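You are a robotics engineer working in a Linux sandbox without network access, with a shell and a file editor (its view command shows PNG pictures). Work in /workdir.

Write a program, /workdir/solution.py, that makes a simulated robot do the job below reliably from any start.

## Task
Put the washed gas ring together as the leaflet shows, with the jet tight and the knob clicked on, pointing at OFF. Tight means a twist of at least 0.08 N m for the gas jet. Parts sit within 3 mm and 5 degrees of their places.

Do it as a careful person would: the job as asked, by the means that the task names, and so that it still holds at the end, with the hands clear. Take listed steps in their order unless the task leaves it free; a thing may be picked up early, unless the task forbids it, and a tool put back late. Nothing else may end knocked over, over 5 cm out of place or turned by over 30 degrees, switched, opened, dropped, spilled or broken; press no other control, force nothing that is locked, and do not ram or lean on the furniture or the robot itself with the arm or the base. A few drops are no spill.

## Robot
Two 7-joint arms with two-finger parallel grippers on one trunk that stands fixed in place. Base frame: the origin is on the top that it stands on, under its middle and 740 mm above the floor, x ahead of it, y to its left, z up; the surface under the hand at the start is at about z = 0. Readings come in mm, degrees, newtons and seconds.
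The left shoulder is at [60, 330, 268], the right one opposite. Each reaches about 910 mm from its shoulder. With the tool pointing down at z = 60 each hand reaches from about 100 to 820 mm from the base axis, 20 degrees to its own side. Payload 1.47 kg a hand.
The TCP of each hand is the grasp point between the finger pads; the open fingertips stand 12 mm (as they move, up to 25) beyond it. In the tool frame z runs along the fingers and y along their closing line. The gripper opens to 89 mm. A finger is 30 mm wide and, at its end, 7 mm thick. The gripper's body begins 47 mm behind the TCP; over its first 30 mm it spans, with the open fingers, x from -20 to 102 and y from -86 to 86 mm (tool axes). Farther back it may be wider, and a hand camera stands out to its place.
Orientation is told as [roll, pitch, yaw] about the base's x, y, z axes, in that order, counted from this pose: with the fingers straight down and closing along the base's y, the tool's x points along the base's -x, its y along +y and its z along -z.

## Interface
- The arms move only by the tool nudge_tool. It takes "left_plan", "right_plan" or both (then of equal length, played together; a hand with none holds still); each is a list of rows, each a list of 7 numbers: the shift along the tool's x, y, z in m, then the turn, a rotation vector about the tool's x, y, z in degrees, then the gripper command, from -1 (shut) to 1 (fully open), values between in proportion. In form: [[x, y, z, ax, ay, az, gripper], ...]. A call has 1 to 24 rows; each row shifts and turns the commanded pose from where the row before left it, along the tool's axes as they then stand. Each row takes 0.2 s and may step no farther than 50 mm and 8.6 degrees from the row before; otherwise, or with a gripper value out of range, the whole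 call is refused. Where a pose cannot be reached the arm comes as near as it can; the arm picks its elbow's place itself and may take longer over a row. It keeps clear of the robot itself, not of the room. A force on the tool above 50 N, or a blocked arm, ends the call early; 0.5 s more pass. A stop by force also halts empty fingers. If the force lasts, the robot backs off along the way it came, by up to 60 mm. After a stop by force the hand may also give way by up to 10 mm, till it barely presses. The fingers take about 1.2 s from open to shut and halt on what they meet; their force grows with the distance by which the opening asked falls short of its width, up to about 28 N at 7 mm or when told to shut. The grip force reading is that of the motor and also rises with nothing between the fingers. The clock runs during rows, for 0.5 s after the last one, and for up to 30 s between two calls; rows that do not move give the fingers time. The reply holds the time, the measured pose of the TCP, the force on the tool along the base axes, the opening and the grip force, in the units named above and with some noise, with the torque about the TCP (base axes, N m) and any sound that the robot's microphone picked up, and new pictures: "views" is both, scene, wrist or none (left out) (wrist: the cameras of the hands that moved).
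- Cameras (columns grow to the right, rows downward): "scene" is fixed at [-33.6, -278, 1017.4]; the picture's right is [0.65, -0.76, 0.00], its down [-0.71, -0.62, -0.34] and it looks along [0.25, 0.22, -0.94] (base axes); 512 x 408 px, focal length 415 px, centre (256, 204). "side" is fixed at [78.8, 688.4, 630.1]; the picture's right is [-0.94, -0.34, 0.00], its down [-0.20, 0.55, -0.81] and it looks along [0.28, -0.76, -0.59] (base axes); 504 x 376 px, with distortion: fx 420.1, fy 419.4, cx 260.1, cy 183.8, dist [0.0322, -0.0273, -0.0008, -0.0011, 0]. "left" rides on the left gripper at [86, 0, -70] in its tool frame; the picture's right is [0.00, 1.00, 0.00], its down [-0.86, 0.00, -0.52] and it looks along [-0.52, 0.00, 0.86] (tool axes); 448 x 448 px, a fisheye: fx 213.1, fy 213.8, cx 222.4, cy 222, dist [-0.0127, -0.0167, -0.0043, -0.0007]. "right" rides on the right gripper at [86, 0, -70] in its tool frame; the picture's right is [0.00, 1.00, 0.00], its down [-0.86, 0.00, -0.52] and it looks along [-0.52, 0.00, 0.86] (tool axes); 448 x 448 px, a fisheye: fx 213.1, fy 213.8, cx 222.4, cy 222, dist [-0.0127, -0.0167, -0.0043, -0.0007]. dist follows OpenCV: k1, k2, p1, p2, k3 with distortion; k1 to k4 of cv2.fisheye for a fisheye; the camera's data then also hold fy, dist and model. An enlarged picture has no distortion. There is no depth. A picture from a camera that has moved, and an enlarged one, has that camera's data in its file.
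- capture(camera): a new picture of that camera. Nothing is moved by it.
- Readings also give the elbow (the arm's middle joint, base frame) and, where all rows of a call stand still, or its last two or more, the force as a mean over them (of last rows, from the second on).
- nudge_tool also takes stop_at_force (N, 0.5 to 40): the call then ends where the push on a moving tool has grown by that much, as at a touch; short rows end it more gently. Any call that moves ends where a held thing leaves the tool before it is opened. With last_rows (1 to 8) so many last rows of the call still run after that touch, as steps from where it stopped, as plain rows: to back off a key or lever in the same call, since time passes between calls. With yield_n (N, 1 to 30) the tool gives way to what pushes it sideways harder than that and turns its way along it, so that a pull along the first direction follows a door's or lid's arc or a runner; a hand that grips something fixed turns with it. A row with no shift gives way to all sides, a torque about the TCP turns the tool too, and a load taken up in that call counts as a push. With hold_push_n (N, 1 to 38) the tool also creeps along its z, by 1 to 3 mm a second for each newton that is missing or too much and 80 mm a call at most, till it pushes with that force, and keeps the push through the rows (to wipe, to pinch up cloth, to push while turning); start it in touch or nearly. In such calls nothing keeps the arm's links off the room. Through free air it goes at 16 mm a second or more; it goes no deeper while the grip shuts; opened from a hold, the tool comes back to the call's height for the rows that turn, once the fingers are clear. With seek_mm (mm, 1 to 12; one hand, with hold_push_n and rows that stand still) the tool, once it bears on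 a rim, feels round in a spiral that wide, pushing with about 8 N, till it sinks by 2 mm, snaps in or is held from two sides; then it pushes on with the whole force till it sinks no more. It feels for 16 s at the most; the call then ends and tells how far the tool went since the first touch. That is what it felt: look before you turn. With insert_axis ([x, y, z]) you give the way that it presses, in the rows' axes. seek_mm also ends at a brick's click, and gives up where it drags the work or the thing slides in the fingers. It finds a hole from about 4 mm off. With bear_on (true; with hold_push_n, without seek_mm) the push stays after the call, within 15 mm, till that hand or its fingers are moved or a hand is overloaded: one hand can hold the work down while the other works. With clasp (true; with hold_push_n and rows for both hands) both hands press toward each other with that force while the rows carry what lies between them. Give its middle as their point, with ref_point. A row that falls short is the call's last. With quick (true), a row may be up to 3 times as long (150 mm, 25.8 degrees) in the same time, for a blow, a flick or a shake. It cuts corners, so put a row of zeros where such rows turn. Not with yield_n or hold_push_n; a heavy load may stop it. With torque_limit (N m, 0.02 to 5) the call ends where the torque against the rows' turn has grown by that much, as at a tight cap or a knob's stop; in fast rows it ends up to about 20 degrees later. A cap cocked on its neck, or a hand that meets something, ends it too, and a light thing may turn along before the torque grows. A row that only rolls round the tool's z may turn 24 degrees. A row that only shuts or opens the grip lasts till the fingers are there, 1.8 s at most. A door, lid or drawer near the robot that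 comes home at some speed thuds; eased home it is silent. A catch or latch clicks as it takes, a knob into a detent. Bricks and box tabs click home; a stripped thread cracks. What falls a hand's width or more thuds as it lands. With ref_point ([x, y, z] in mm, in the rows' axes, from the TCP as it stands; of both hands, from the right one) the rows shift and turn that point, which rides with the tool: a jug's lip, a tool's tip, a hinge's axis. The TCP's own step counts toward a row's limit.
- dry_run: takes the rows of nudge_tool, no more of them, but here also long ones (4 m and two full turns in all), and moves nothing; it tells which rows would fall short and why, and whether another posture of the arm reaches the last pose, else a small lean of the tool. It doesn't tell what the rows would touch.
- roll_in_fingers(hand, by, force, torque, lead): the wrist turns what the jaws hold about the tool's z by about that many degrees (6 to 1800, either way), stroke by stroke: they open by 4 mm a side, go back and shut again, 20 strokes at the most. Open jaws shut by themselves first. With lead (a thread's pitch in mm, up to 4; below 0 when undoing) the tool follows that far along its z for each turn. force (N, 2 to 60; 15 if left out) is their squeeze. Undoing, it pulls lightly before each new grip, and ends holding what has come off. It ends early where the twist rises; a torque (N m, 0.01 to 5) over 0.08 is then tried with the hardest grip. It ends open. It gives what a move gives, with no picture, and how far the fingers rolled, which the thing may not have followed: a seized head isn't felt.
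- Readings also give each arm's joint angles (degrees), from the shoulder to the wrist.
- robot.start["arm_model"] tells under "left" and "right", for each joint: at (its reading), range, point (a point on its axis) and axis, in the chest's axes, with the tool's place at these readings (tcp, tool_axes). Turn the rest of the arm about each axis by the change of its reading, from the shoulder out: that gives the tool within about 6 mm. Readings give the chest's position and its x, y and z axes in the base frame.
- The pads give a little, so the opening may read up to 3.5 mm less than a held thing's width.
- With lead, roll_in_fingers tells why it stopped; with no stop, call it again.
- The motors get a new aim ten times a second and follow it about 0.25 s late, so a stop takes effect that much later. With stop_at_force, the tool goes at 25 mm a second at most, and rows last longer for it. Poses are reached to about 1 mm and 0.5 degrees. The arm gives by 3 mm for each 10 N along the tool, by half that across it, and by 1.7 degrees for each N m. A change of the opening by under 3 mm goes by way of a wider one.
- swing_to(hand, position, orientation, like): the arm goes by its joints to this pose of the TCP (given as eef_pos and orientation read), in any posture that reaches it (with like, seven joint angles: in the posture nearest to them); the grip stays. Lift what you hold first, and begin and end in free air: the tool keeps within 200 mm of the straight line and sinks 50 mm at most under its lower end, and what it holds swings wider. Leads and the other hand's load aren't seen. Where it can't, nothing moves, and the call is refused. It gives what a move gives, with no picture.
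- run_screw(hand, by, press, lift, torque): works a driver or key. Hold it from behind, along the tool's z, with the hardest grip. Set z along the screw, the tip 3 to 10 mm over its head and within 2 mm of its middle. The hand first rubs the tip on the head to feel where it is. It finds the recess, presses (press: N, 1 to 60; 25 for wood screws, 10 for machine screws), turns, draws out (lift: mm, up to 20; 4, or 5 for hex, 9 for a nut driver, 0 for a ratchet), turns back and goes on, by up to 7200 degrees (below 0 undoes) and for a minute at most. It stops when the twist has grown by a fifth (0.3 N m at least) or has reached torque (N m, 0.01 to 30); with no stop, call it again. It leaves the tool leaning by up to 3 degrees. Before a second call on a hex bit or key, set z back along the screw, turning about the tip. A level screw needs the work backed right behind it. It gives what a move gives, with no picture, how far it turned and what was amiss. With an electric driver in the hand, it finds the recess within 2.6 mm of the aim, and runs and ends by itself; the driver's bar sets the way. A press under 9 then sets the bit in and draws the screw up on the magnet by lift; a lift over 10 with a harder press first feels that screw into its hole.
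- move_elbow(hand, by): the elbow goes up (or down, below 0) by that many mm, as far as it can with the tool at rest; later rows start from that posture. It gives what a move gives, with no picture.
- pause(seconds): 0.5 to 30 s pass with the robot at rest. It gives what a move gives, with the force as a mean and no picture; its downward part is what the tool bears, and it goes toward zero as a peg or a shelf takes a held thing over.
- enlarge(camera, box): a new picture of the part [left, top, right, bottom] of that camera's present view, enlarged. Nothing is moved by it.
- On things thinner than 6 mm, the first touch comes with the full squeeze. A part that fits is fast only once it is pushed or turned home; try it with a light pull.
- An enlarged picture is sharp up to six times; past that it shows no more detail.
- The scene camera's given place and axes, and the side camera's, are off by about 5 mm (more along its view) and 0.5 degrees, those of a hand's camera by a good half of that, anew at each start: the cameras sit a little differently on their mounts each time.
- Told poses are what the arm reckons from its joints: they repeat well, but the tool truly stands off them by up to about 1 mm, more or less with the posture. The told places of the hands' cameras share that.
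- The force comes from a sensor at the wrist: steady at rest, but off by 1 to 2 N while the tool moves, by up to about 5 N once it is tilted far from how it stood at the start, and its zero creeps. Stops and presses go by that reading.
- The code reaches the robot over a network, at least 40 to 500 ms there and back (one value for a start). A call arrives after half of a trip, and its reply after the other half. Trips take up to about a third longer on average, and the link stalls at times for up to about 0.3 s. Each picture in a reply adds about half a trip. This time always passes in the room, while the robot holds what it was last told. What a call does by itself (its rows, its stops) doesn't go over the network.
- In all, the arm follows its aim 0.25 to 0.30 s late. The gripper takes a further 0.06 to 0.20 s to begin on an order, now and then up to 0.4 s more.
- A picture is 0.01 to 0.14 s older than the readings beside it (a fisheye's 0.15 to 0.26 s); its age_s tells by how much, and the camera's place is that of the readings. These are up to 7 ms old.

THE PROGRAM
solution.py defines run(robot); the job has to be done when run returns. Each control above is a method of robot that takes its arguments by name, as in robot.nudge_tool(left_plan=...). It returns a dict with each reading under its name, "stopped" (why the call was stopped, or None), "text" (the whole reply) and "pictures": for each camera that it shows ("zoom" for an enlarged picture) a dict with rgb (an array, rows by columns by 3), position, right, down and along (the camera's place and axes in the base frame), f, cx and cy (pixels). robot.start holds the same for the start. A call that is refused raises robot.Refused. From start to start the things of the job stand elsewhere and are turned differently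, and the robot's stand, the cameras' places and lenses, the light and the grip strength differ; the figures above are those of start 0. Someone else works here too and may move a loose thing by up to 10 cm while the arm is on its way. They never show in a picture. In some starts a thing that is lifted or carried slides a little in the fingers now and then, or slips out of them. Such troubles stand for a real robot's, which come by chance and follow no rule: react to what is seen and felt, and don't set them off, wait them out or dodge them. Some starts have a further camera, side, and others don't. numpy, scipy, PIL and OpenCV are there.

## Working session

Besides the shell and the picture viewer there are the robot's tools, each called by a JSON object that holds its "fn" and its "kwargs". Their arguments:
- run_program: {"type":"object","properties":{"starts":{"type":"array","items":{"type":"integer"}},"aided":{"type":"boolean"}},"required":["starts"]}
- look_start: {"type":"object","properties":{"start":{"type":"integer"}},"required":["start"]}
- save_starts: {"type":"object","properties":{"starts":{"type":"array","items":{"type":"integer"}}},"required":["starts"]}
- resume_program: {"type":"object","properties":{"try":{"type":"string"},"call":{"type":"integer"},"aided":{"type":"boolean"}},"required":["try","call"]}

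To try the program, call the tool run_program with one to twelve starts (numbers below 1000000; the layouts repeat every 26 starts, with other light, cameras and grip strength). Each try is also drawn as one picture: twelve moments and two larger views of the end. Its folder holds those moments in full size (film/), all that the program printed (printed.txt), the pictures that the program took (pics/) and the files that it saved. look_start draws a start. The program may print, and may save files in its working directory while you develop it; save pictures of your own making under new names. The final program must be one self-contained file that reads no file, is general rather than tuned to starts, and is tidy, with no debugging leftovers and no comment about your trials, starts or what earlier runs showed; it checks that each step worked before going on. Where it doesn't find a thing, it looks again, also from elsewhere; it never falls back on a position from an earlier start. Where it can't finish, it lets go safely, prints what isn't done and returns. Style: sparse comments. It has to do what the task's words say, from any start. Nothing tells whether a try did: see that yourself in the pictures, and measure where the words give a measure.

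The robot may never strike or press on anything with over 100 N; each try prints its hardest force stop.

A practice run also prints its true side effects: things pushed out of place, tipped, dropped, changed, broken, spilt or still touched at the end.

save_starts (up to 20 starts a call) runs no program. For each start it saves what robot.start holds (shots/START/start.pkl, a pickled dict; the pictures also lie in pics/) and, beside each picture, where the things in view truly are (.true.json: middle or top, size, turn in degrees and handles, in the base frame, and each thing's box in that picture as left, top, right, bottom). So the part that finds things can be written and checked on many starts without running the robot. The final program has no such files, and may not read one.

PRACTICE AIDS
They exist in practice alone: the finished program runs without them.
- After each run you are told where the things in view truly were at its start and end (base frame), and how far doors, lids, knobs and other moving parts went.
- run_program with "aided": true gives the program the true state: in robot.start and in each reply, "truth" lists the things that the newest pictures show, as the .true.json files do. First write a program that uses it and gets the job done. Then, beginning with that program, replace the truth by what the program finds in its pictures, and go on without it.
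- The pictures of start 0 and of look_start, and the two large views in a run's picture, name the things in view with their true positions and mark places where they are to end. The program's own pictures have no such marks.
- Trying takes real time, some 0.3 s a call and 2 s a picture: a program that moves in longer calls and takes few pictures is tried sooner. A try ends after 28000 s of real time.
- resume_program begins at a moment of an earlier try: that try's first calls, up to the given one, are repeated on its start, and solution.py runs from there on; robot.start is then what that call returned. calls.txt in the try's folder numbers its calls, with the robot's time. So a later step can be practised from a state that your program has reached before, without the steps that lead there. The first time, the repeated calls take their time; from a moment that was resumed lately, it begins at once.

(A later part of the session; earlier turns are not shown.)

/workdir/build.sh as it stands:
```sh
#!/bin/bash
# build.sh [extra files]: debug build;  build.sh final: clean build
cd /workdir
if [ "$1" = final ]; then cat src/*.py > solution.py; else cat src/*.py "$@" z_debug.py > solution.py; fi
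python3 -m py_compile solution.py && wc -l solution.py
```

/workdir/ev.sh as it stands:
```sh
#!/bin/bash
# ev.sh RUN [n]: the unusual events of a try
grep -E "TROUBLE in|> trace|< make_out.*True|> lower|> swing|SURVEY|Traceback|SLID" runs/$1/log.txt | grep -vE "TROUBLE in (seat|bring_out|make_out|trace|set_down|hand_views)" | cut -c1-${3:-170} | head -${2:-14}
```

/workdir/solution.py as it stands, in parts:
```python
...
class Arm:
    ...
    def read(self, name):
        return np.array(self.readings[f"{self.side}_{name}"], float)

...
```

{"fn": "resume_program", "kwargs": {"try": "041_start1119", "call": 494, "aided": true}}

```text
start 1119: the program ran to its end; ended at 1249 s after 110 calls; force stops 0; side effects: none; picture: runs/042_start1119/film.png
truly, at the start (base frame, mm): spill dish middle [418.0, 22.0, 10.0], turned -89.0 degrees; mixing tube middle [148.0, -438.0, 15.0], turned -122.0 degrees; burner head middle [461.0, -360.0, 12.0], turned -88.0 degrees; flame ring middle [242.0, 114.0, 6.0], turned 18.0 degrees; ring cover middle [328.0, -369.0, 7.0], turned -88.0 degrees; inner crown middle [207.0, -316.0, 8.0], turned 42.0 degrees; flame cap middle [107.0, -86.0, 8.0], turned -126.0 degrees; pot support middle [295.0, -473.0, 47.0], turned -95.0 degrees; pot support middle [341.0, -478.0, 47.0], turned -95.0 degrees; pot support middle [387.0, -482.0, 47.0], turned -95.0 degrees; pot support middle [433.0, -486.0, 47.0], turned -95.0 degrees; gas jet middle [296.0, 12.0, 10.0], turned -134.0 degrees; gas knob middle [243.0, 11.0, 13.0], turned -170.0 degrees; clear mill barrel middle [328.0, -703.0, 35.0], turned -90.0 degrees; mill spindle middle [188.0, -797.0, 88.0], turned -90.0 degrees; white mill foot middle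 [203.0, -710.0, 15.0], turned -90.0 degrees
truly, at the end (base frame, mm): spill dish middle [413.0, -175.0, 68.0], turned -133.0 degrees; mixing tube middle [412.0, -175.0, 79.0], turned -46.0 degrees; burner head middle [413.0, -175.0, 86.0], turned -51.0 degrees; flame ring middle [414.0, -175.0, 93.0], turned -41.0 degrees; ring cover middle [413.0, -174.0, 101.0], turned -58.0 degrees; inner crown middle [413.0, -175.0, 100.0], turned 76.0 degrees; flame cap middle [413.0, -175.0, 110.0], turned -156.0 degrees; pot support middle [364.0, -223.0, 92.0], turned -135.0 degrees; pot support middle [364.0, -127.0, 92.0], turned 135.0 degrees; pot support middle [460.0, -223.0, 92.0], turned -45.0 degrees; pot support middle [460.0, -127.0, 92.0], turned 45.0 degrees; gas jet middle [412.0, -175.0, 74.0], turned -163.0 degrees; gas knob middle [300.0, -175.0, 73.0], turned -90.0 degrees; gas ring body middle [402.0, -175.0, 38.0], turned -90.0 degrees; blue roasting pan middle [380.0, 565.0, 26.0], turned -90.0 degrees; leaflet middle [634.0, -175.0, 133.0], turned -90.0 degrees
```

```bash
cd /workdir; ./ev.sh 042_start1119 12 170;  grep -E "TOOK" runs/042_start1119/log.txt
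```

```text
[473  981.4] > trace pot support[ 346.93 -110.49  117.99    0.27    0.78  -45.08]
[482  992.6] SURVEY pot support [ 363.54 -127.1     0.  ] 200 3 66s best [(3.2, [541.0, -78.0, 2.0]), (3.0, [527.0, -132.0, 74.0])] truth [([296.0, -473.0, 47.0], 2), ([3
[491 1035.1] SURVEY pot support [541.43 -78.12   1.82] 30 3 43s best [(3.7, [544.0, -108.0, 26.0]), (3.7, [534.0, -110.0, 17.0])] truth [([296.0, -473.0, 47.0], 2), ([378
[500 1074.6] SURVEY pot support [ 526.54 -131.8    73.82] 30 3 48s best [(3.6, [552.0, -139.0, 48.0]), (3.6, [547.0, -140.0, 50.0])] truth [([296.0, -473.0, 47.0], 2), ([
[509 1116.3] SURVEY pot support [ 363.54 -127.1   152.66] 30 3 44s best [(2.4, [369.0, -130.0, 70.0]), (2.3, [363.0, -136.0, 67.0])] truth [([296.0, -473.0, 47.0], 2), ([
[509 1116.3] < make_out pot support[ 357.79 -120.45   74.76    8.2    17.21  -50.82] = True
[521 1161.0]    TOOK pot support w 10 z 50 tool tilt 18 part tilt 18
[546 1197.3]    TOOK pot support w 10 z 50 tool tilt 1 part tilt 2
[570 1231.3]    TOOK gas knob w 11.6 z 13.5 tool tilt 0 part tilt 1
```

```bash
cd /workdir; rm -rf src_old7; cp -r src src_old7; ./build.sh final; awk 'length>120{print FILENAME": "FNR}' solution.py; python3 -m pyflakes solution.py 2>&1 | head; grep -nE "open\(|pickle|truth|_log|DEBUG|print\(" solution.py; grep -n "#" solution.py | grep -v -- "------" | cut -c1-150
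```

```text
1649 solution.py
python3.13: No module named pyflakes
1646:        print(f"Stopped: {trouble}. Not fitted:", ", ".join(step.part.name for step in LEAFLET[len(job.done):]))
1648:        print("The gas ring is together.")
214:SAG = shift(z=-0.5) @ turn(y=1)  # how a support stands in a socket
586:        if found.score > 0.45 and rating > 2.2 or part is SUPPORT and found.score > 0.62:  # it may be black on black
772:        for end in ends:  # well within reach, and ahead of the robot's post and other arm
910:# The fingers close along y on `width`, and open by `gap` on each side. A grip with a y takes a round part by its wall.
913:GRIPS = {  # for fitting a part; z is the height of the fingertips
925:PINCHES = {  # for moving a part, however it lies; z is the height of the middle of the touch
940:# From a tilt up to this, a part that is let go falls upright.
1011:# A part goes `depth` deep into its seat, is pressed on towards `beyond` past it, and is let go `short` of it.
1020:    Step(CROWN, shift(z=92), 6, short=3.8, beyond=-3.8),  # any lower, the opening fingers would lift the cover
1025:PERCHES = [shift(x, y, 17) @ turn(y=18) for x, y in grid([-12, -8], [16, 8], 8)]  # of a support on a socket's rim
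```

```bash
cd /workdir && wc -l solution.py && python3 -c "import ast;ast.parse(open('solution.py').read());print('ok')" && grep -n "open(\|pickle\|np.load\|truth" solution.py | head
```

```text
1649 solution.py
ok
```

{"fn": "run_program", "kwargs": {"starts": [300,301,302,303,304,305,306,307,308,309,310,311]}}

```text
start 300: the program ran to its end; ended at 1408 s after 695 calls; force stops 0; side effects: none; picture: runs/043_start300/film.png
truly, at the start (base frame, mm): spill dish middle [391.0, 232.0, 10.0], turned -94.0 degrees; mixing tube middle [160.0, -68.0, 15.0], turned -53.0 degrees; burner head middle [381.0, -208.0, 12.0], turned -85.0 degrees; flame ring middle [215.0, 163.0, 6.0], turned 156.0 degrees; ring cover middle [227.0, -209.0, 7.0], turned -101.0 degrees; inner crown middle [97.0, -22.0, 8.0], turned 98.0 degrees; flame cap middle [47.0, -226.0, 8.0], turned 120.0 degrees; pot support middle [201.0, -337.0, 47.0], turned -87.0 degrees; pot support middle [247.0, -335.0, 47.0], turned -87.0 degrees; pot support middle [293.0, -332.0, 47.0], turned -87.0 degrees; pot support middle [339.0, -330.0, 47.0], turned -87.0 degrees; gas jet middle [53.0, 93.0, 10.0], turned -125.0 degrees; gas knob middle [133.0, 46.0, 13.0], turned 68.0 degrees; leaflet middle [584.0, -25.0, 133.0], turned -90.0 degrees; gas ring body middle [352.0, -25.0, 38.0], turned -90.0 degrees; blue draining holder middle [270.0, -337.0, 16.0], turned -87.0 degrees
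truly, at the end (base frame, mm): spill dish middle [361.0, -25.0, 68.0], turned -93.0 degrees; mixing tube middle [362.0, -24.0, 79.0], turned -68.0 degrees; burner head middle [362.0, -25.0, 86.0], turned -55.0 degrees; flame ring middle [363.0, -25.0, 93.0], turned 111.0 degrees; ring cover middle [362.0, -24.0, 101.0], turned -71.0 degrees; inner crown middle [362.0, -25.0, 100.0], turned 68.0 degrees; flame cap middle [54.0, -249.0, 8.0], turned 119.0 degrees; pot support middle [207.0, -339.0, 46.0], turned -86.0 degrees; pot support middle [252.0, -336.0, 46.0], turned -86.0 degrees; pot support middle [299.0, -333.0, 47.0], turned -86.0 degrees; pot support middle [343.0, -330.0, 46.0], turned -86.0 degrees; gas jet middle [362.0, -25.0, 74.0], turned 176.0 degrees; gas knob middle [133.0, 46.0, 13.0], turned 68.0 degrees; mill spindle middle [138.0, -647.0, 88.0], turned -90.0 degrees; mill spring middle [138.0, -694.0, 19.0], turned -90.0 degrees; spindle holder middle [138.0, -715.0, 9.0], turned -90.0 degrees
Stopped: cannot reach the flame cap. Not fitted: flame cap, pot support, pot support, pot support, pot support, gas knob

start 301: the program ran to its end; ended at 646 s after 379 calls; force stops 0; side effects: none; picture: runs/043_start301/film.png
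truly, at the start (base frame, mm): spill dish middle [425.0, 55.0, 10.0], turned -1.0 degrees; mixing tube middle [148.0, 10.0, 15.0], turned 58.0 degrees; burner head middle [438.0, -376.0, 12.0], turned 174.0 degrees; flame ring middle [260.0, 57.0, 6.0], turned 148.0 degrees; ring cover middle [304.0, -368.0, 7.0], turned -83.0 degrees; inner crown middle [198.0, -253.0, 8.0], turned -137.0 degrees; flame cap middle [87.0, -208.0, 8.0], turned 22.0 degrees; pot support middle [256.0, -486.0, 47.0], turned -92.0 degrees; pot support middle [302.0, -488.0, 47.0], turned -92.0 degrees; pot support middle [348.0, -489.0, 47.0], turned -92.0 degrees; pot support middle [394.0, -491.0, 47.0], turned -92.0 degrees; gas jet middle [181.0, -68.0, 10.0], turned 151.0 degrees; gas knob middle [82.0, -84.0, 13.0], turned -140.0 degrees; gas ring body middle [402.0, -175.0, 38.0], turned -90.0 degrees; mill spindle middle [188.0, -797.0, 88.0], turned -90.0 degrees; white mill foot middle [203.0, -710.0, 15.0], turned -90.0 degrees
truly, at the end (base frame, mm): spill dish middle [413.0, -174.0, 68.0], turned -75.0 degrees; mixing tube middle [412.0, -175.0, 79.0], turned 15.0 degrees; burner head middle [413.0, -175.0, 86.0], turned -156.0 degrees; flame ring middle [413.0, -175.0, 93.0], turned 88.0 degrees; ring cover middle [412.0, -175.0, 101.0], turned -54.0 degrees; inner crown middle [412.0, -175.0, 100.0], turned 162.0 degrees; flame cap middle [413.0, -175.0, 110.0], turned -38.0 degrees; pot support middle [364.0, -223.0, 92.0], turned -135.0 degrees; pot support middle [364.0, -127.0, 92.0], turned 135.0 degrees; pot support middle [460.0, -223.0, 92.0], turned -45.0 degrees; pot support middle [460.0, -127.0, 92.0], turned 45.0 degrees; gas jet middle [412.0,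 -175.0, 74.0], turned 121.0 degrees; gas knob middle [300.0, -175.0, 73.0], turned -90.0 degrees; blue roasting pan middle [380.0, 565.0, 26.0], turned -90.0 degrees; salt grinding ring middle [113.0, -717.0, 8.0], turned -90.0 degrees; mill spindle middle [188.0, -797.0, 88.0], turned -90.0 degrees
The gas ring is together.

start 302: the program ran to its end; ended at 692 s after 391 calls; force stops 0; side effects: none; picture: runs/043_start302/film.png
truly, at the start (base frame, mm): spill dish middle [444.0, 38.0, 10.0], turned -93.0 degrees; mixing tube middle [156.0, -160.0, 15.0], turned 25.0 degrees; burner head middle [446.0, -359.0, 12.0], turned -86.0 degrees; flame ring middle [283.0, 7.0, 6.0], turned 8.0 degrees; ring cover middle [306.0, -368.0, 7.0], turned -86.0 degrees; inner crown middle [62.0, -177.0, 8.0], turned 58.0 degrees; flame cap middle [152.0, -250.0, 8.0], turned 170.0 degrees; pot support middle [295.0, -479.0, 47.0], turned -93.0 degrees; pot support middle [341.0, -481.0, 47.0], turned -93.0 degrees; pot support middle [387.0, -483.0, 47.0], turned -93.0 degrees; pot support middle [433.0, -485.0, 47.0], turned -93.0 degrees; gas jet middle [94.0, -96.0, 10.0], turned -126.0 degrees; gas knob middle [175.0, 41.0, 13.0], turned -164.0 degrees; blue draining holder middle [364.0, -486.0, 16.0], turned -93.0 degrees; mill collar middle [313.0, -617.0, 10.0], turned -90.0 degrees; leaflet middle [634.0, -175.0, 133.0], turned -90.0 degrees
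truly, at the end (base frame, mm): spill dish middle [413.0, -174.0, 68.0], turned -167.0 degrees; mixing tube middle [412.0, -175.0, 79.0], turned -50.0 degrees; burner head middle [413.0, -175.0, 86.0], turned -55.0 degrees; flame ring middle [413.0, -175.0, 93.0], turned -36.0 degrees; ring cover middle [413.0, -175.0, 101.0], turned -54.0 degrees; inner crown middle [413.0, -175.0, 100.0], turned 27.0 degrees; flame cap middle [412.0, -175.0, 110.0], turned 143.0 degrees; pot support middle [364.0, -223.0, 92.0], turned -135.0 degrees; pot support middle [364.0, -127.0, 92.0], turned 135.0 degrees; pot support middle [460.0, -223.0, 92.0], turned -45.0 degrees; pot support middle [460.0, -127.0, 92.0], turned 45.0 degrees; gas jet middle [412.0, -175.0, 74.0], turned -156.0 degrees; gas knob middle [300.0, -175.0, 73.0], turned -90.0 degrees; blue roasting pan middle [380.0, 565.0, 26.0], turned -90.0 degrees; salt grinding ring middle [113.0, -717.0, 8.0], turned -90.0 degrees; mill spindle middle [188.0, -797.0, 88.0], turned -90.0 degrees
The gas ring is together.

start 303: the program ran to its end; ended at 704 s after 387 calls; force stops 0; side effects: none; picture: runs/043_start303/film.png
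truly, at the start (base frame, mm): spill dish middle [438.0, 176.0, 10.0], turned -96.0 degrees; mixing tube middle [105.0, -109.0, 15.0], turned 166.0 degrees; burner head middle [507.0, -324.0, 12.0], turned -66.0 degrees; flame ring middle [279.0, 224.0, 6.0], turned -100.0 degrees; ring cover middle [293.0, -207.0, 7.0], turned -83.0 degrees; inner crown middle [88.0, -226.0, 8.0], turned 13.0 degrees; flame cap middle [175.0, -136.0, 8.0], turned 24.0 degrees; pot support middle [247.0, -343.0, 47.0], turned -85.0 degrees; pot support middle [292.0, -339.0, 47.0], turned -85.0 degrees; pot support middle [338.0, -335.0, 47.0], turned -85.0 degrees; pot support middle [384.0, -331.0, 47.0], turned -85.0 degrees; gas jet middle [207.0, 108.0, 10.0], turned 98.0 degrees; gas knob middle [110.0, 42.0, 13.0], turned 23.0 degrees; gas ring body middle [402.0, -25.0, 38.0], turned -90.0 degrees; blue draining holder middle [316.0, -340.0, 16.0], turned -85.0 degrees; leaflet middle [634.0, -25.0, 133.0], turned -90.0 degrees
truly, at the end (base frame, mm): spill dish middle [413.0, -24.0, 68.0], turned 174.0 degrees; mixing tube middle [412.0, -24.0, 79.0], turned 151.0 degrees; burner head middle [412.0, -24.0, 86.0], turned -21.0 degrees; flame ring middle [412.0, -24.0, 93.0], turned -129.0 degrees; ring cover middle [412.0, -24.0, 101.0], turned -68.0 degrees; inner crown middle [412.0, -25.0, 100.0], turned -32.0 degrees; flame cap middle [412.0, -25.0, 110.0], turned 9.0 degrees; pot support middle [364.0, -73.0, 92.0], turned -135.0 degrees; pot support middle [364.0, 23.0, 92.0], turned 134.0 degrees; pot support middle [460.0, -73.0, 92.0], turned -45.0 degrees; pot support middle [460.0, 23.0, 92.0], turned 45.0 degrees; gas jet middle [412.0, -25.0, 74.0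], turned 54.0 degrees; gas knob middle [300.0, -25.0, 73.0], turned -90.0 degrees; foil-wrapped potato middle [343.0, 490.0, 24.0], turned 6.0 degrees; mill spindle middle [188.0, -647.0, 88.0], turned -90.0 degrees; blue roasting pan middle [380.0, 715.0, 26.0], turned -90.0 degrees
The gas ring is together.

start 304: the program ran to its end; ended at 810 s after 410 calls; force stops 0; side effects: none; picture: runs/043_start304/film.png
truly, at the start (base frame, mm): spill dish middle [395.0, 270.0, 10.0], turned -84.0 degrees; mixing tube middle [170.0, -16.0, 15.0], turned -41.0 degrees; burner head middle [405.0, -202.0, 12.0], turned -84.0 degrees; flame ring middle [233.0, 180.0, 6.0], turned 106.0 degrees; ring cover middle [260.0, -209.0, 7.0], turned -88.0 degrees; inner crown middle [101.0, -153.0, 8.0], turned 97.0 degrees; flame cap middle [115.0, -229.0, 8.0], turned -170.0 degrees; pot support middle [247.0, -319.0, 47.0], turned -94.0 degrees; pot support middle [292.0, -321.0, 47.0], turned -94.0 degrees; pot support middle [338.0, -324.0, 47.0], turned -94.0 degrees; pot support middle [384.0, -327.0, 47.0], turned -94.0 degrees; gas jet middle [118.0, -47.0, 10.0], turned 98.0 degrees; gas knob middle [55.0, 122.0, 13.0], turned 176.0 degrees; gas ring body middle [352.0, -25.0, 38.0], turned -90.0 degrees; leaflet middle [588.0, 13.0, 133.0], turned -90.0 degrees; blue draining holder middle [315.0, -326.0, 16.0], turned -94.0 degrees
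truly, at the end (base frame, mm): spill dish middle [362.0, -25.0, 68.0], turned -84.0 degrees; mixing tube middle [362.0, -25.0, 79.0], turned -57.0 degrees; burner head middle [363.0, -25.0, 86.0], turned -54.0 degrees; flame ring middle [363.0, -25.0, 93.0], turned 61.0 degrees; ring cover middle [363.0, -25.0, 101.0], turned -72.0 degrees; inner crown middle [363.0, -25.0, 100.0], turned 21.0 degrees; flame cap middle [363.0, -25.0, 110.0], turned 176.0 degrees; pot support middle [314.0, -73.0, 92.0], turned -135.0 degrees; pot support middle [314.0, 23.0, 92.0], turned 135.0 degrees; pot support middle [410.0, -73.0, 92.0], turned -45.0 degrees; pot support middle [410.0, 23.0, 92.0], turned 45.0 degrees; gas jet middle [362.0, -25.0, 74.0], turned 68.0 degrees; gas knob middle [250.0, -25.0, 73.0], turned -90.0 degrees; mill spindle middle [138.0, -647.0, 88.0], turned -90.0 degrees; mill spring middle [138.0, -694.0, 19.0], turned -90.0 degrees; foil-wrapped potato middle [293.0, 490.0, 24.0], turned 6.0 degrees
The gas ring is together.

start 305: the program ran to its end; ended at 790 s after 407 calls; force stops 0; side effects: none; picture: runs/043_start305/film.png
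truly, at the start (base frame, mm): spill dish middle [436.0, 187.0, 10.0], turned -90.0 degrees; mixing tube middle [92.0, -40.0, 15.0], turned 62.0 degrees; burner head middle [534.0, -317.0, 12.0], turned 168.0 degrees; flame ring middle [285.0, 222.0, 6.0], turned -103.0 degrees; ring cover middle [332.0, -205.0, 7.0], turned -97.0 degrees; inner crown middle [190.0, -25.0, 8.0], turned -87.0 degrees; flame cap middle [134.0, 185.0, 8.0], turned 88.0 degrees; pot support middle [204.0, -317.0, 47.0], turned -99.0 degrees; pot support middle [250.0, -325.0, 47.0], turned -99.0 degrees; pot support middle [295.0, -332.0, 47.0], turned -99.0 degrees; pot support middle [341.0, -340.0, 47.0], turned -99.0 degrees; gas jet middle [237.0, 100.0, 10.0], turned -105.0 degrees; gas knob middle [100.0, 21.0, 13.0], turned -147.0 degrees; gas ring body middle [402.0, -25.0, 38.0], turned -90.0 degrees; leaflet middle [634.0, -25.0, 133.0], turned -90.0 degrees; blue draining holder middle [272.0, -332.0, 16.0], turned -99.0 degrees
truly, at the end (base frame, mm): spill dish middle [412.0, -25.0, 68.0], turned -106.0 degrees; mixing tube middle [412.0, -25.0, 79.0], turned 33.0 degrees; burner head middle [412.0, -25.0, 86.0], turned -163.0 degrees; flame ring middle [412.0, -25.0, 93.0], turned -149.0 degrees; ring cover middle [412.0, -25.0, 101.0], turned -67.0 degrees; inner crown middle [413.0, -25.0, 100.0], turned -101.0 degrees; flame cap middle [412.0, -25.0, 110.0], turned 29.0 degrees; pot support middle [364.0, -73.0, 92.0], turned -135.0 degrees; pot support middle [364.0, 23.0, 92.0], turned 135.0 degrees; pot support middle [460.0, -73.0, 92.0], turned -45.0 degrees; pot support middle [460.0, 23.0, 92.0], turned 45.0 degrees; gas jet middle [412.0, -25.0, 74.0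], turned -136.0 degrees; gas knob middle [300.0, -25.0, 73.0], turned -90.0 degrees; foil-wrapped potato middle [343.0, 490.0, 24.0], turned 6.0 degrees; mill spindle middle [188.0, -647.0, 88.0], turned -90.0 degrees; blue roasting pan middle [380.0, 715.0, 26.0], turned -90.0 degrees
The gas ring is together.

start 306: the program ran to its end; ended at 883 s after 438 calls; force stops 0; side effects: none; picture: runs/043_start306/film.png
truly, at the start (base frame, mm): spill dish middle [428.0, 50.0, 10.0], turned -159.0 degrees; mixing tube middle [205.0, -103.0, 15.0], turned 41.0 degrees; burner head middle [434.0, -354.0, 12.0], turned -87.0 degrees; flame ring middle [216.0, 144.0, 6.0], turned -91.0 degrees; ring cover middle [268.0, -362.0, 7.0], turned -84.0 degrees; inner crown middle [148.0, -399.0, 8.0], turned -147.0 degrees; flame cap middle [195.0, -195.0, 8.0], turned 42.0 degrees; pot support middle [280.0, -491.0, 47.0], turned -82.0 degrees; pot support middle [325.0, -484.0, 47.0], turned -82.0 degrees; pot support middle [371.0, -478.0, 47.0], turned -82.0 degrees; pot support middle [416.0, -471.0, 47.0], turned -82.0 degrees; gas jet middle [155.0, -118.0, 10.0], turned 37.0 degrees; gas knob middle [290.0, -19.0, 13.0], turned -56.0 degrees; gas ring body middle [402.0, -175.0, 38.0], turned -90.0 degrees; foil-wrapped potato middle [343.0, 254.0, 24.0], turned 12.0 degrees; blue draining holder middle [348.0, -484.0, 16.0], turned -82.0 degrees
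truly, at the end (base frame, mm): spill dish middle [413.0, -175.0, 68.0], turned 125.0 degrees; mixing tube middle [413.0, -175.0, 79.0], turned 26.0 degrees; burner head middle [412.0, -175.0, 86.0], turned -58.0 degrees; flame ring middle [413.0, -175.0, 93.0], turned -151.0 degrees; ring cover middle [413.0, -174.0, 101.0], turned -39.0 degrees; inner crown middle [412.0, -175.0, 100.0], turned -77.0 degrees; flame cap middle [412.0, -176.0, 110.0], turned -20.0 degrees; pot support middle [364.0, -223.0, 92.0], turned -135.0 degrees; pot support middle [364.0, -127.0, 92.0], turned 135.0 degrees; pot support middle [460.0, -223.0, 92.0], turned -45.0 degrees; pot support middle [460.0, -127.0, 92.0], turned 45.0 degrees; gas jet middle [412.0, -175.0, 74.0], turned 19.0 degrees; gas knob middle [300.0, -175.0, 73.0], turned -90.0 degrees; blue roasting pan middle [380.0, 565.0, 26.0], turned -90.0 degrees; salt grinding ring middle [113.0, -717.0, 8.0], turned -90.0 degrees; mill spindle middle [188.0, -797.0, 88.0], turned -90.0 degrees
The gas ring is together.

start 307: the program ran to its end; ended at 681 s after 397 calls; force stops 0; side effects: none; picture: runs/043_start307/film.png
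truly, at the start (base frame, mm): spill dish middle [346.0, 211.0, 10.0], turned -81.0 degrees; mixing tube middle [85.0, 5.0, 15.0], turned 159.0 degrees; burner head middle [371.0, -214.0, 12.0], turned -89.0 degrees; flame ring middle [193.0, 177.0, 6.0], turned 176.0 degrees; ring cover middle [241.0, -212.0, 7.0], turned -86.0 degrees; inner crown middle [152.0, -15.0, 8.0], turned -169.0 degrees; flame cap middle [56.0, -217.0, 8.0], turned 27.0 degrees; pot support middle [211.0, -328.0, 47.0], turned -86.0 degrees; pot support middle [257.0, -325.0, 47.0], turned -86.0 degrees; pot support middle [303.0, -322.0, 47.0], turned -86.0 degrees; pot support middle [349.0, -319.0, 47.0], turned -86.0 degrees; gas jet middle [165.0, 53.0, 10.0], turned 24.0 degrees; gas knob middle [84.0, 98.0, 13.0], turned 21.0 degrees; leaflet middle [584.0, -25.0, 133.0], turned -90.0 degrees; gas ring body middle [352.0, -25.0, 38.0], turned -90.0 degrees; blue draining holder middle [280.0, -327.0, 16.0], turned -86.0 degrees
truly, at the end (base frame, mm): spill dish middle [361.0, -25.0, 68.0], turned -111.0 degrees; mixing tube middle [362.0, -25.0, 79.0], turned 132.0 degrees; burner head middle [362.0, -25.0, 86.0], turned -58.0 degrees; flame ring middle [362.0, -24.0, 93.0], turned 130.0 degrees; ring cover middle [362.0, -25.0, 101.0], turned -71.0 degrees; inner crown middle [362.0, -25.0, 100.0], turned 162.0 degrees; flame cap middle [362.0, -24.0, 110.0], turned -18.0 degrees; pot support middle [314.0, -73.0, 92.0], turned -135.0 degrees; pot support middle [314.0, 23.0, 92.0], turned 135.0 degrees; pot support middle [410.0, -73.0, 92.0], turned -45.0 degrees; pot support middle [410.0, 23.0, 92.0], turned 45.0 degrees; gas jet middle [362.0, -25.0, 74.0], turned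 -5.0 degrees; gas knob middle [250.0, -25.0, 73.0], turned -90.0 degrees; mill spindle middle [138.0, -647.0, 88.0], turned -90.0 degrees; mill spring middle [138.0, -694.0, 19.0], turned -90.0 degrees; foil-wrapped potato middle [293.0, 490.0, 24.0], turned 6.0 degrees
The gas ring is together.

start 308: the program ran to its end; ended at 671 s after 392 calls; force stops 0; side effects: none; picture: runs/043_start308/film.png
truly, at the start (base frame, mm): spill dish middle [365.0, 220.0, 10.0], turned 158.0 degrees; mixing tube middle [83.0, 138.0, 15.0], turned 113.0 degrees; burner head middle [377.0, -223.0, 12.0], turned -97.0 degrees; flame ring middle [203.0, 246.0, 6.0], turned -173.0 degrees; ring cover middle [248.0, -219.0, 7.0], turned -89.0 degrees; inner crown middle [81.0, -63.0, 8.0], turned 91.0 degrees; flame cap middle [106.0, -205.0, 8.0], turned 169.0 degrees; pot support middle [207.0, -329.0, 47.0], turned -93.0 degrees; pot support middle [253.0, -331.0, 47.0], turned -93.0 degrees; pot support middle [299.0, -333.0, 47.0], turned -93.0 degrees; pot support middle [345.0, -335.0, 47.0], turned -93.0 degrees; gas jet middle [223.0, 128.0, 10.0], turned 127.0 degrees; gas knob middle [164.0, 134.0, 13.0], turned -14.0 degrees; leaflet middle [584.0, -25.0, 133.0], turned -90.0 degrees; gas ring body middle [352.0, -25.0, 38.0], turned -90.0 degrees; blue draining holder middle [276.0, -336.0, 16.0], turned -93.0 degrees
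truly, at the end (base frame, mm): spill dish middle [362.0, -25.0, 68.0], turned 142.0 degrees; mixing tube middle [362.0, -24.0, 79.0], turned 54.0 degrees; burner head middle [362.0, -25.0, 86.0], turned -67.0 degrees; flame ring middle [362.0, -25.0, 93.0], turned 143.0 degrees; ring cover middle [363.0, -25.0, 101.0], turned -75.0 degrees; inner crown middle [362.0, -25.0, 100.0], turned 61.0 degrees; flame cap middle [362.0, -25.0, 110.0], turned 155.0 degrees; pot support middle [314.0, -72.0, 92.0], turned -135.0 degrees; pot support middle [314.0, 23.0, 92.0], turned 135.0 degrees; pot support middle [410.0, -73.0, 92.0], turned -45.0 degrees; pot support middle [410.0, 23.0, 92.0], turned 45.0 degrees; gas jet middle [362.0, -25.0, 74.0], turned 97.0 degrees; gas knob middle [250.0, -25.0, 73.0], turned -90.0 degrees; mill spindle middle [138.0, -647.0, 88.0], turned -90.0 degrees; mill spring middle [138.0, -694.0, 19.0], turned -90.0 degrees; foil-wrapped potato middle [293.0, 490.0, 24.0], turned 6.0 degrees
The gas ring is together.

start 309: the program ran to its end; ended at 739 s after 428 calls; force stops 0; side effects: none; picture: runs/043_start309/film.png
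truly, at the start (base frame, mm): spill dish middle [448.0, 178.0, 10.0], turned -95.0 degrees; mixing tube middle [155.0, -248.0, 15.0], turned -48.0 degrees; burner head middle [464.0, -203.0, 12.0], turned -83.0 degrees; flame ring middle [274.0, 196.0, 6.0], turned -111.0 degrees; ring cover middle [306.0, -209.0, 7.0], turned -99.0 degrees; inner crown middle [160.0, -63.0, 8.0], turned 81.0 degrees; flame cap middle [174.0, -155.0, 8.0], turned -46.0 degrees; pot support middle [234.0, -342.0, 47.0], turned -81.0 degrees; pot support middle [280.0, -335.0, 47.0], turned -81.0 degrees; pot support middle [325.0, -328.0, 47.0], turned -81.0 degrees; pot support middle [371.0, -321.0, 47.0], turned -81.0 degrees; gas jet middle [164.0, 122.0, 10.0], turned -105.0 degrees; gas knob middle [116.0, 198.0, 13.0], turned -24.0 degrees; gas ring body middle [402.0, -25.0, 38.0], turned -90.0 degrees; leaflet middle [636.0, -2.0, 133.0], turned -90.0 degrees; foil-wrapped potato middle [343.0, 404.0, 24.0], turned 12.0 degrees
truly, at the end (base frame, mm): spill dish middle [412.0, -26.0, 68.0], turned -180.0 degrees; mixing tube middle [412.0, -24.0, 79.0], turned -47.0 degrees; burner head middle [413.0, -24.0, 86.0], turned -53.0 degrees; flame ring middle [413.0, -24.0, 93.0], turned -141.0 degrees; ring cover middle [413.0, -24.0, 101.0], turned -84.0 degrees; inner crown middle [412.0, -25.0, 100.0], turned 67.0 degrees; flame cap middle [412.0, -25.0, 110.0], turned -46.0 degrees; pot support middle [364.0, -73.0, 92.0], turned -135.0 degrees; pot support middle [364.0, 23.0, 92.0], turned 135.0 degrees; pot support middle [460.0, -72.0, 92.0], turned -45.0 degrees; pot support middle [460.0, 23.0, 92.0], turned 45.0 degrees; gas jet middle [412.0, -25.0, 74.0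], turned -150.0 degrees; gas knob middle [300.0, -25.0, 73.0], turned -90.0 degrees; foil-wrapped potato middle [343.0, 490.0, 24.0], turned 6.0 degrees; mill spindle middle [188.0, -647.0, 88.0], turned -90.0 degrees; blue roasting pan middle [380.0, 715.0, 26.0], turned -90.0 degrees
The gas ring is together.

start 310: the program ran to its end; ended at 729 s after 365 calls; force stops 0; side effects: none; picture: runs/043_start310/film.png
truly, at the start (base frame, mm): spill dish middle [446.0, 95.0, 10.0], turned 176.0 degrees; mixing tube middle [207.0, -451.0, 15.0], turned 167.0 degrees; burner head middle [408.0, -327.0, 12.0], turned -94.0 degrees; flame ring middle [269.0, 149.0, 6.0], turned 168.0 degrees; ring cover middle [268.0, -312.0, 7.0], turned -81.0 degrees; inner crown middle [174.0, 35.0, 8.0], turned 4.0 degrees; flame cap middle [212.0, -177.0, 8.0], turned -81.0 degrees; pot support middle [316.0, -438.0, 47.0], turned -89.0 degrees; pot support middle [362.0, -437.0, 47.0], turned -89.0 degrees; pot support middle [408.0, -436.0, 47.0], turned -89.0 degrees; pot support middle [454.0, -435.0, 47.0], turned -89.0 degrees; gas jet middle [151.0, -83.0, 10.0], turned -64.0 degrees; gas knob middle [107.0, 42.0, 13.0], turned -146.0 degrees; gas ring body middle [402.0, -125.0, 38.0], turned -90.0 degrees; foil-wrapped potato middle [343.0, 304.0, 24.0], turned 12.0 degrees; leaflet middle [634.0, -125.0, 133.0], turned -90.0 degrees
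truly, at the end (base frame, mm): spill dish middle [412.0, -124.0, 68.0], turned 130.0 degrees; mixing tube middle [412.0, -125.0, 79.0], turned -164.0 degrees; burner head middle [412.0, -125.0, 86.0], turned -77.0 degrees; flame ring middle [412.0, -124.0, 93.0], turned 153.0 degrees; ring cover middle [413.0, -125.0, 101.0], turned -81.0 degrees; inner crown middle [413.0, -125.0, 100.0], turned -41.0 degrees; flame cap middle [412.0, -125.0, 110.0], turned -110.0 degrees; pot support middle [364.0, -173.0, 92.0], turned -135.0 degrees; pot support middle [364.0, -77.0, 92.0], turned 135.0 degrees; pot support middle [460.0, -173.0, 92.0], turned -45.0 degrees; pot support middle [460.0, -77.0, 92.0], turned 45.0 degrees; gas jet middle [412.0, -125.0, 74.0], turned -78.0 degrees; gas knob middle [300.0, -125.0, 73.0], turned -90.0 degrees; blue roasting pan middle [380.0, 615.0, 26.0], turned -90.0 degrees; mill spindle middle [188.0, -747.0, 88.0], turned -90.0 degrees; salt grinding ring middle [113.0, -667.0, 8.0], turned -90.0 degrees
The gas ring is together.

start 311: the program ran to its end; ended at 656 s after 398 calls; force stops 0; side effects: none; picture: runs/043_start311/film.png
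truly, at the start (base frame, mm): spill dish middle [444.0, -99.0, 10.0], turned -176.0 degrees; mixing tube middle [234.0, -476.0, 15.0], turned -176.0 degrees; burner head middle [412.0, -561.0, 12.0], turned -97.0 degrees; flame ring middle [287.0, -116.0, 6.0], turned -178.0 degrees; ring cover middle [272.0, -572.0, 7.0], turned -95.0 degrees; inner crown middle [163.0, -379.0, 8.0], turned -31.0 degrees; flame cap middle [119.0, -600.0, 8.0], turned -77.0 degrees; pot support middle [269.0, -679.0, 47.0], turned -90.0 degrees; pot support middle [315.0, -679.0, 47.0], turned -90.0 degrees; pot support middle [361.0, -679.0, 47.0], turned -90.0 degrees; pot support middle [407.0, -679.0, 47.0], turned -90.0 degrees; gas jet middle [142.0, -266.0, 10.0], turned 50.0 degrees; gas knob middle [225.0, -232.0, 13.0], turned 26.0 degrees; foil-wrapped potato middle [343.0, 54.0, 24.0], turned 12.0 degrees; foil-wrapped potato middle [233.0, 54.0, 24.0], turned -10.0 degrees; foil-wrapped potato middle [343.0, 140.0, 24.0], turned 6.0 degrees
truly, at the end (base frame, mm): spill dish middle [413.0, -375.0, 68.0], turned 126.0 degrees; mixing tube middle [413.0, -375.0, 79.0], turned -161.0 degrees; burner head middle [413.0, -375.0, 86.0], turned -67.0 degrees; flame ring middle [413.0, -375.0, 93.0], turned 137.0 degrees; ring cover middle [413.0, -375.0, 101.0], turned -49.0 degrees; inner crown middle [412.0, -375.0, 100.0], turned -60.0 degrees; flame cap middle [412.0, -375.0, 110.0], turned -31.0 degrees; pot support middle [364.0, -423.0, 92.0], turned -135.0 degrees; pot support middle [364.0, -327.0, 92.0], turned 135.0 degrees; pot support middle [460.0, -423.0, 92.0], turned -45.0 degrees; pot support middle [460.0, -327.0, 92.0], turned 45.0 degrees; gas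 jet middle [412.0, -375.0, 74.0], turned 6.0 degrees; gas knob middle [300.0, -375.0, 73.0], turned -90.0 degrees; top nut middle [130.0, -837.0, 9.0], turned -90.0 degrees; white mill head middle [218.0, -823.0, 17.0], turned -90.0 degrees; salt grinding ring middle [113.0, -917.0, 8.0], turned -90.0 degrees
The gas ring is together.
```

```bash
cd /workdir && cat runs/043_start300/printed.txt | tail -5; wc -l runs/043_start300/calls.txt; ls runs/043_start300 runs/043_start300/film; ls runs/043_start300/pics | wc -l; cut -c1-200 runs/043_start300/calls.txt | sed -n '215,260p'
```

```text
Stopped: cannot reach the flame cap. Not fitted: flame cap, pot support, pot support, pot support, pot support, gas knob
695 runs/043_start300/calls.txt
runs/043_start300:
calls.txt
film
film.png
pics
printed.txt
solution.py

runs/043_start300/film:
00_0s.png
01_33s.png
02_66s.png
03_121s.png
04_276s.png
05_350s.png
06_482s.png
07_599s.png
08_824s.png
09_1130s.png
10_1258s.png
11_1408s.png
190
215 485.3 s dry_run
216 489.5 s nudge_tool
217 489.8 s enlarge
218 492.2 s move_elbow
219 493.4 s move_elbow
220 495.7 s dry_run
221 496.0 s dry_run
222 500.9 s nudge_tool
223 501.2 s enlarge
224 501.8 s dry_run
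225 504.9 s nudge_tool
226 505.2 s enlarge
227 506.8 s nudge_tool
228 509.1 s nudge_tool
229 511.5 s nudge_tool
230 514.0 s nudge_tool
231 515.5 s nudge_tool
232 516.9 s move_elbow
233 517.2 s dry_run
234 521.5 s nudge_tool
235 521.9 s enlarge
236 524.2 s move_elbow
237 530.6 s nudge_tool
238 533.3 s nudge_tool
239 534.8 s move_elbow
240 540.4 s nudge_tool
241 540.7 s enlarge
242 544.4 s nudge_tool
243 544.9 s enlarge
244 549.0 s nudge_tool
245 549.3 s enlarge
246 553.0 s nudge_tool
247 553.3 s enlarge
248 557.4 s nudge_tool
249 557.8 s enlarge
250 567.6 s move_elbow
251 567.9 s dry_run
252 568.3 s dry_run
253 568.6 s dry_run
254 569.0 s dry_run
255 569.3 s dry_run
256 569.7 s dry_run
257 570.0 s dry_run
258 570.4 s dry_run
259 570.8 s dry_run
260 571.1 s dry_run
```

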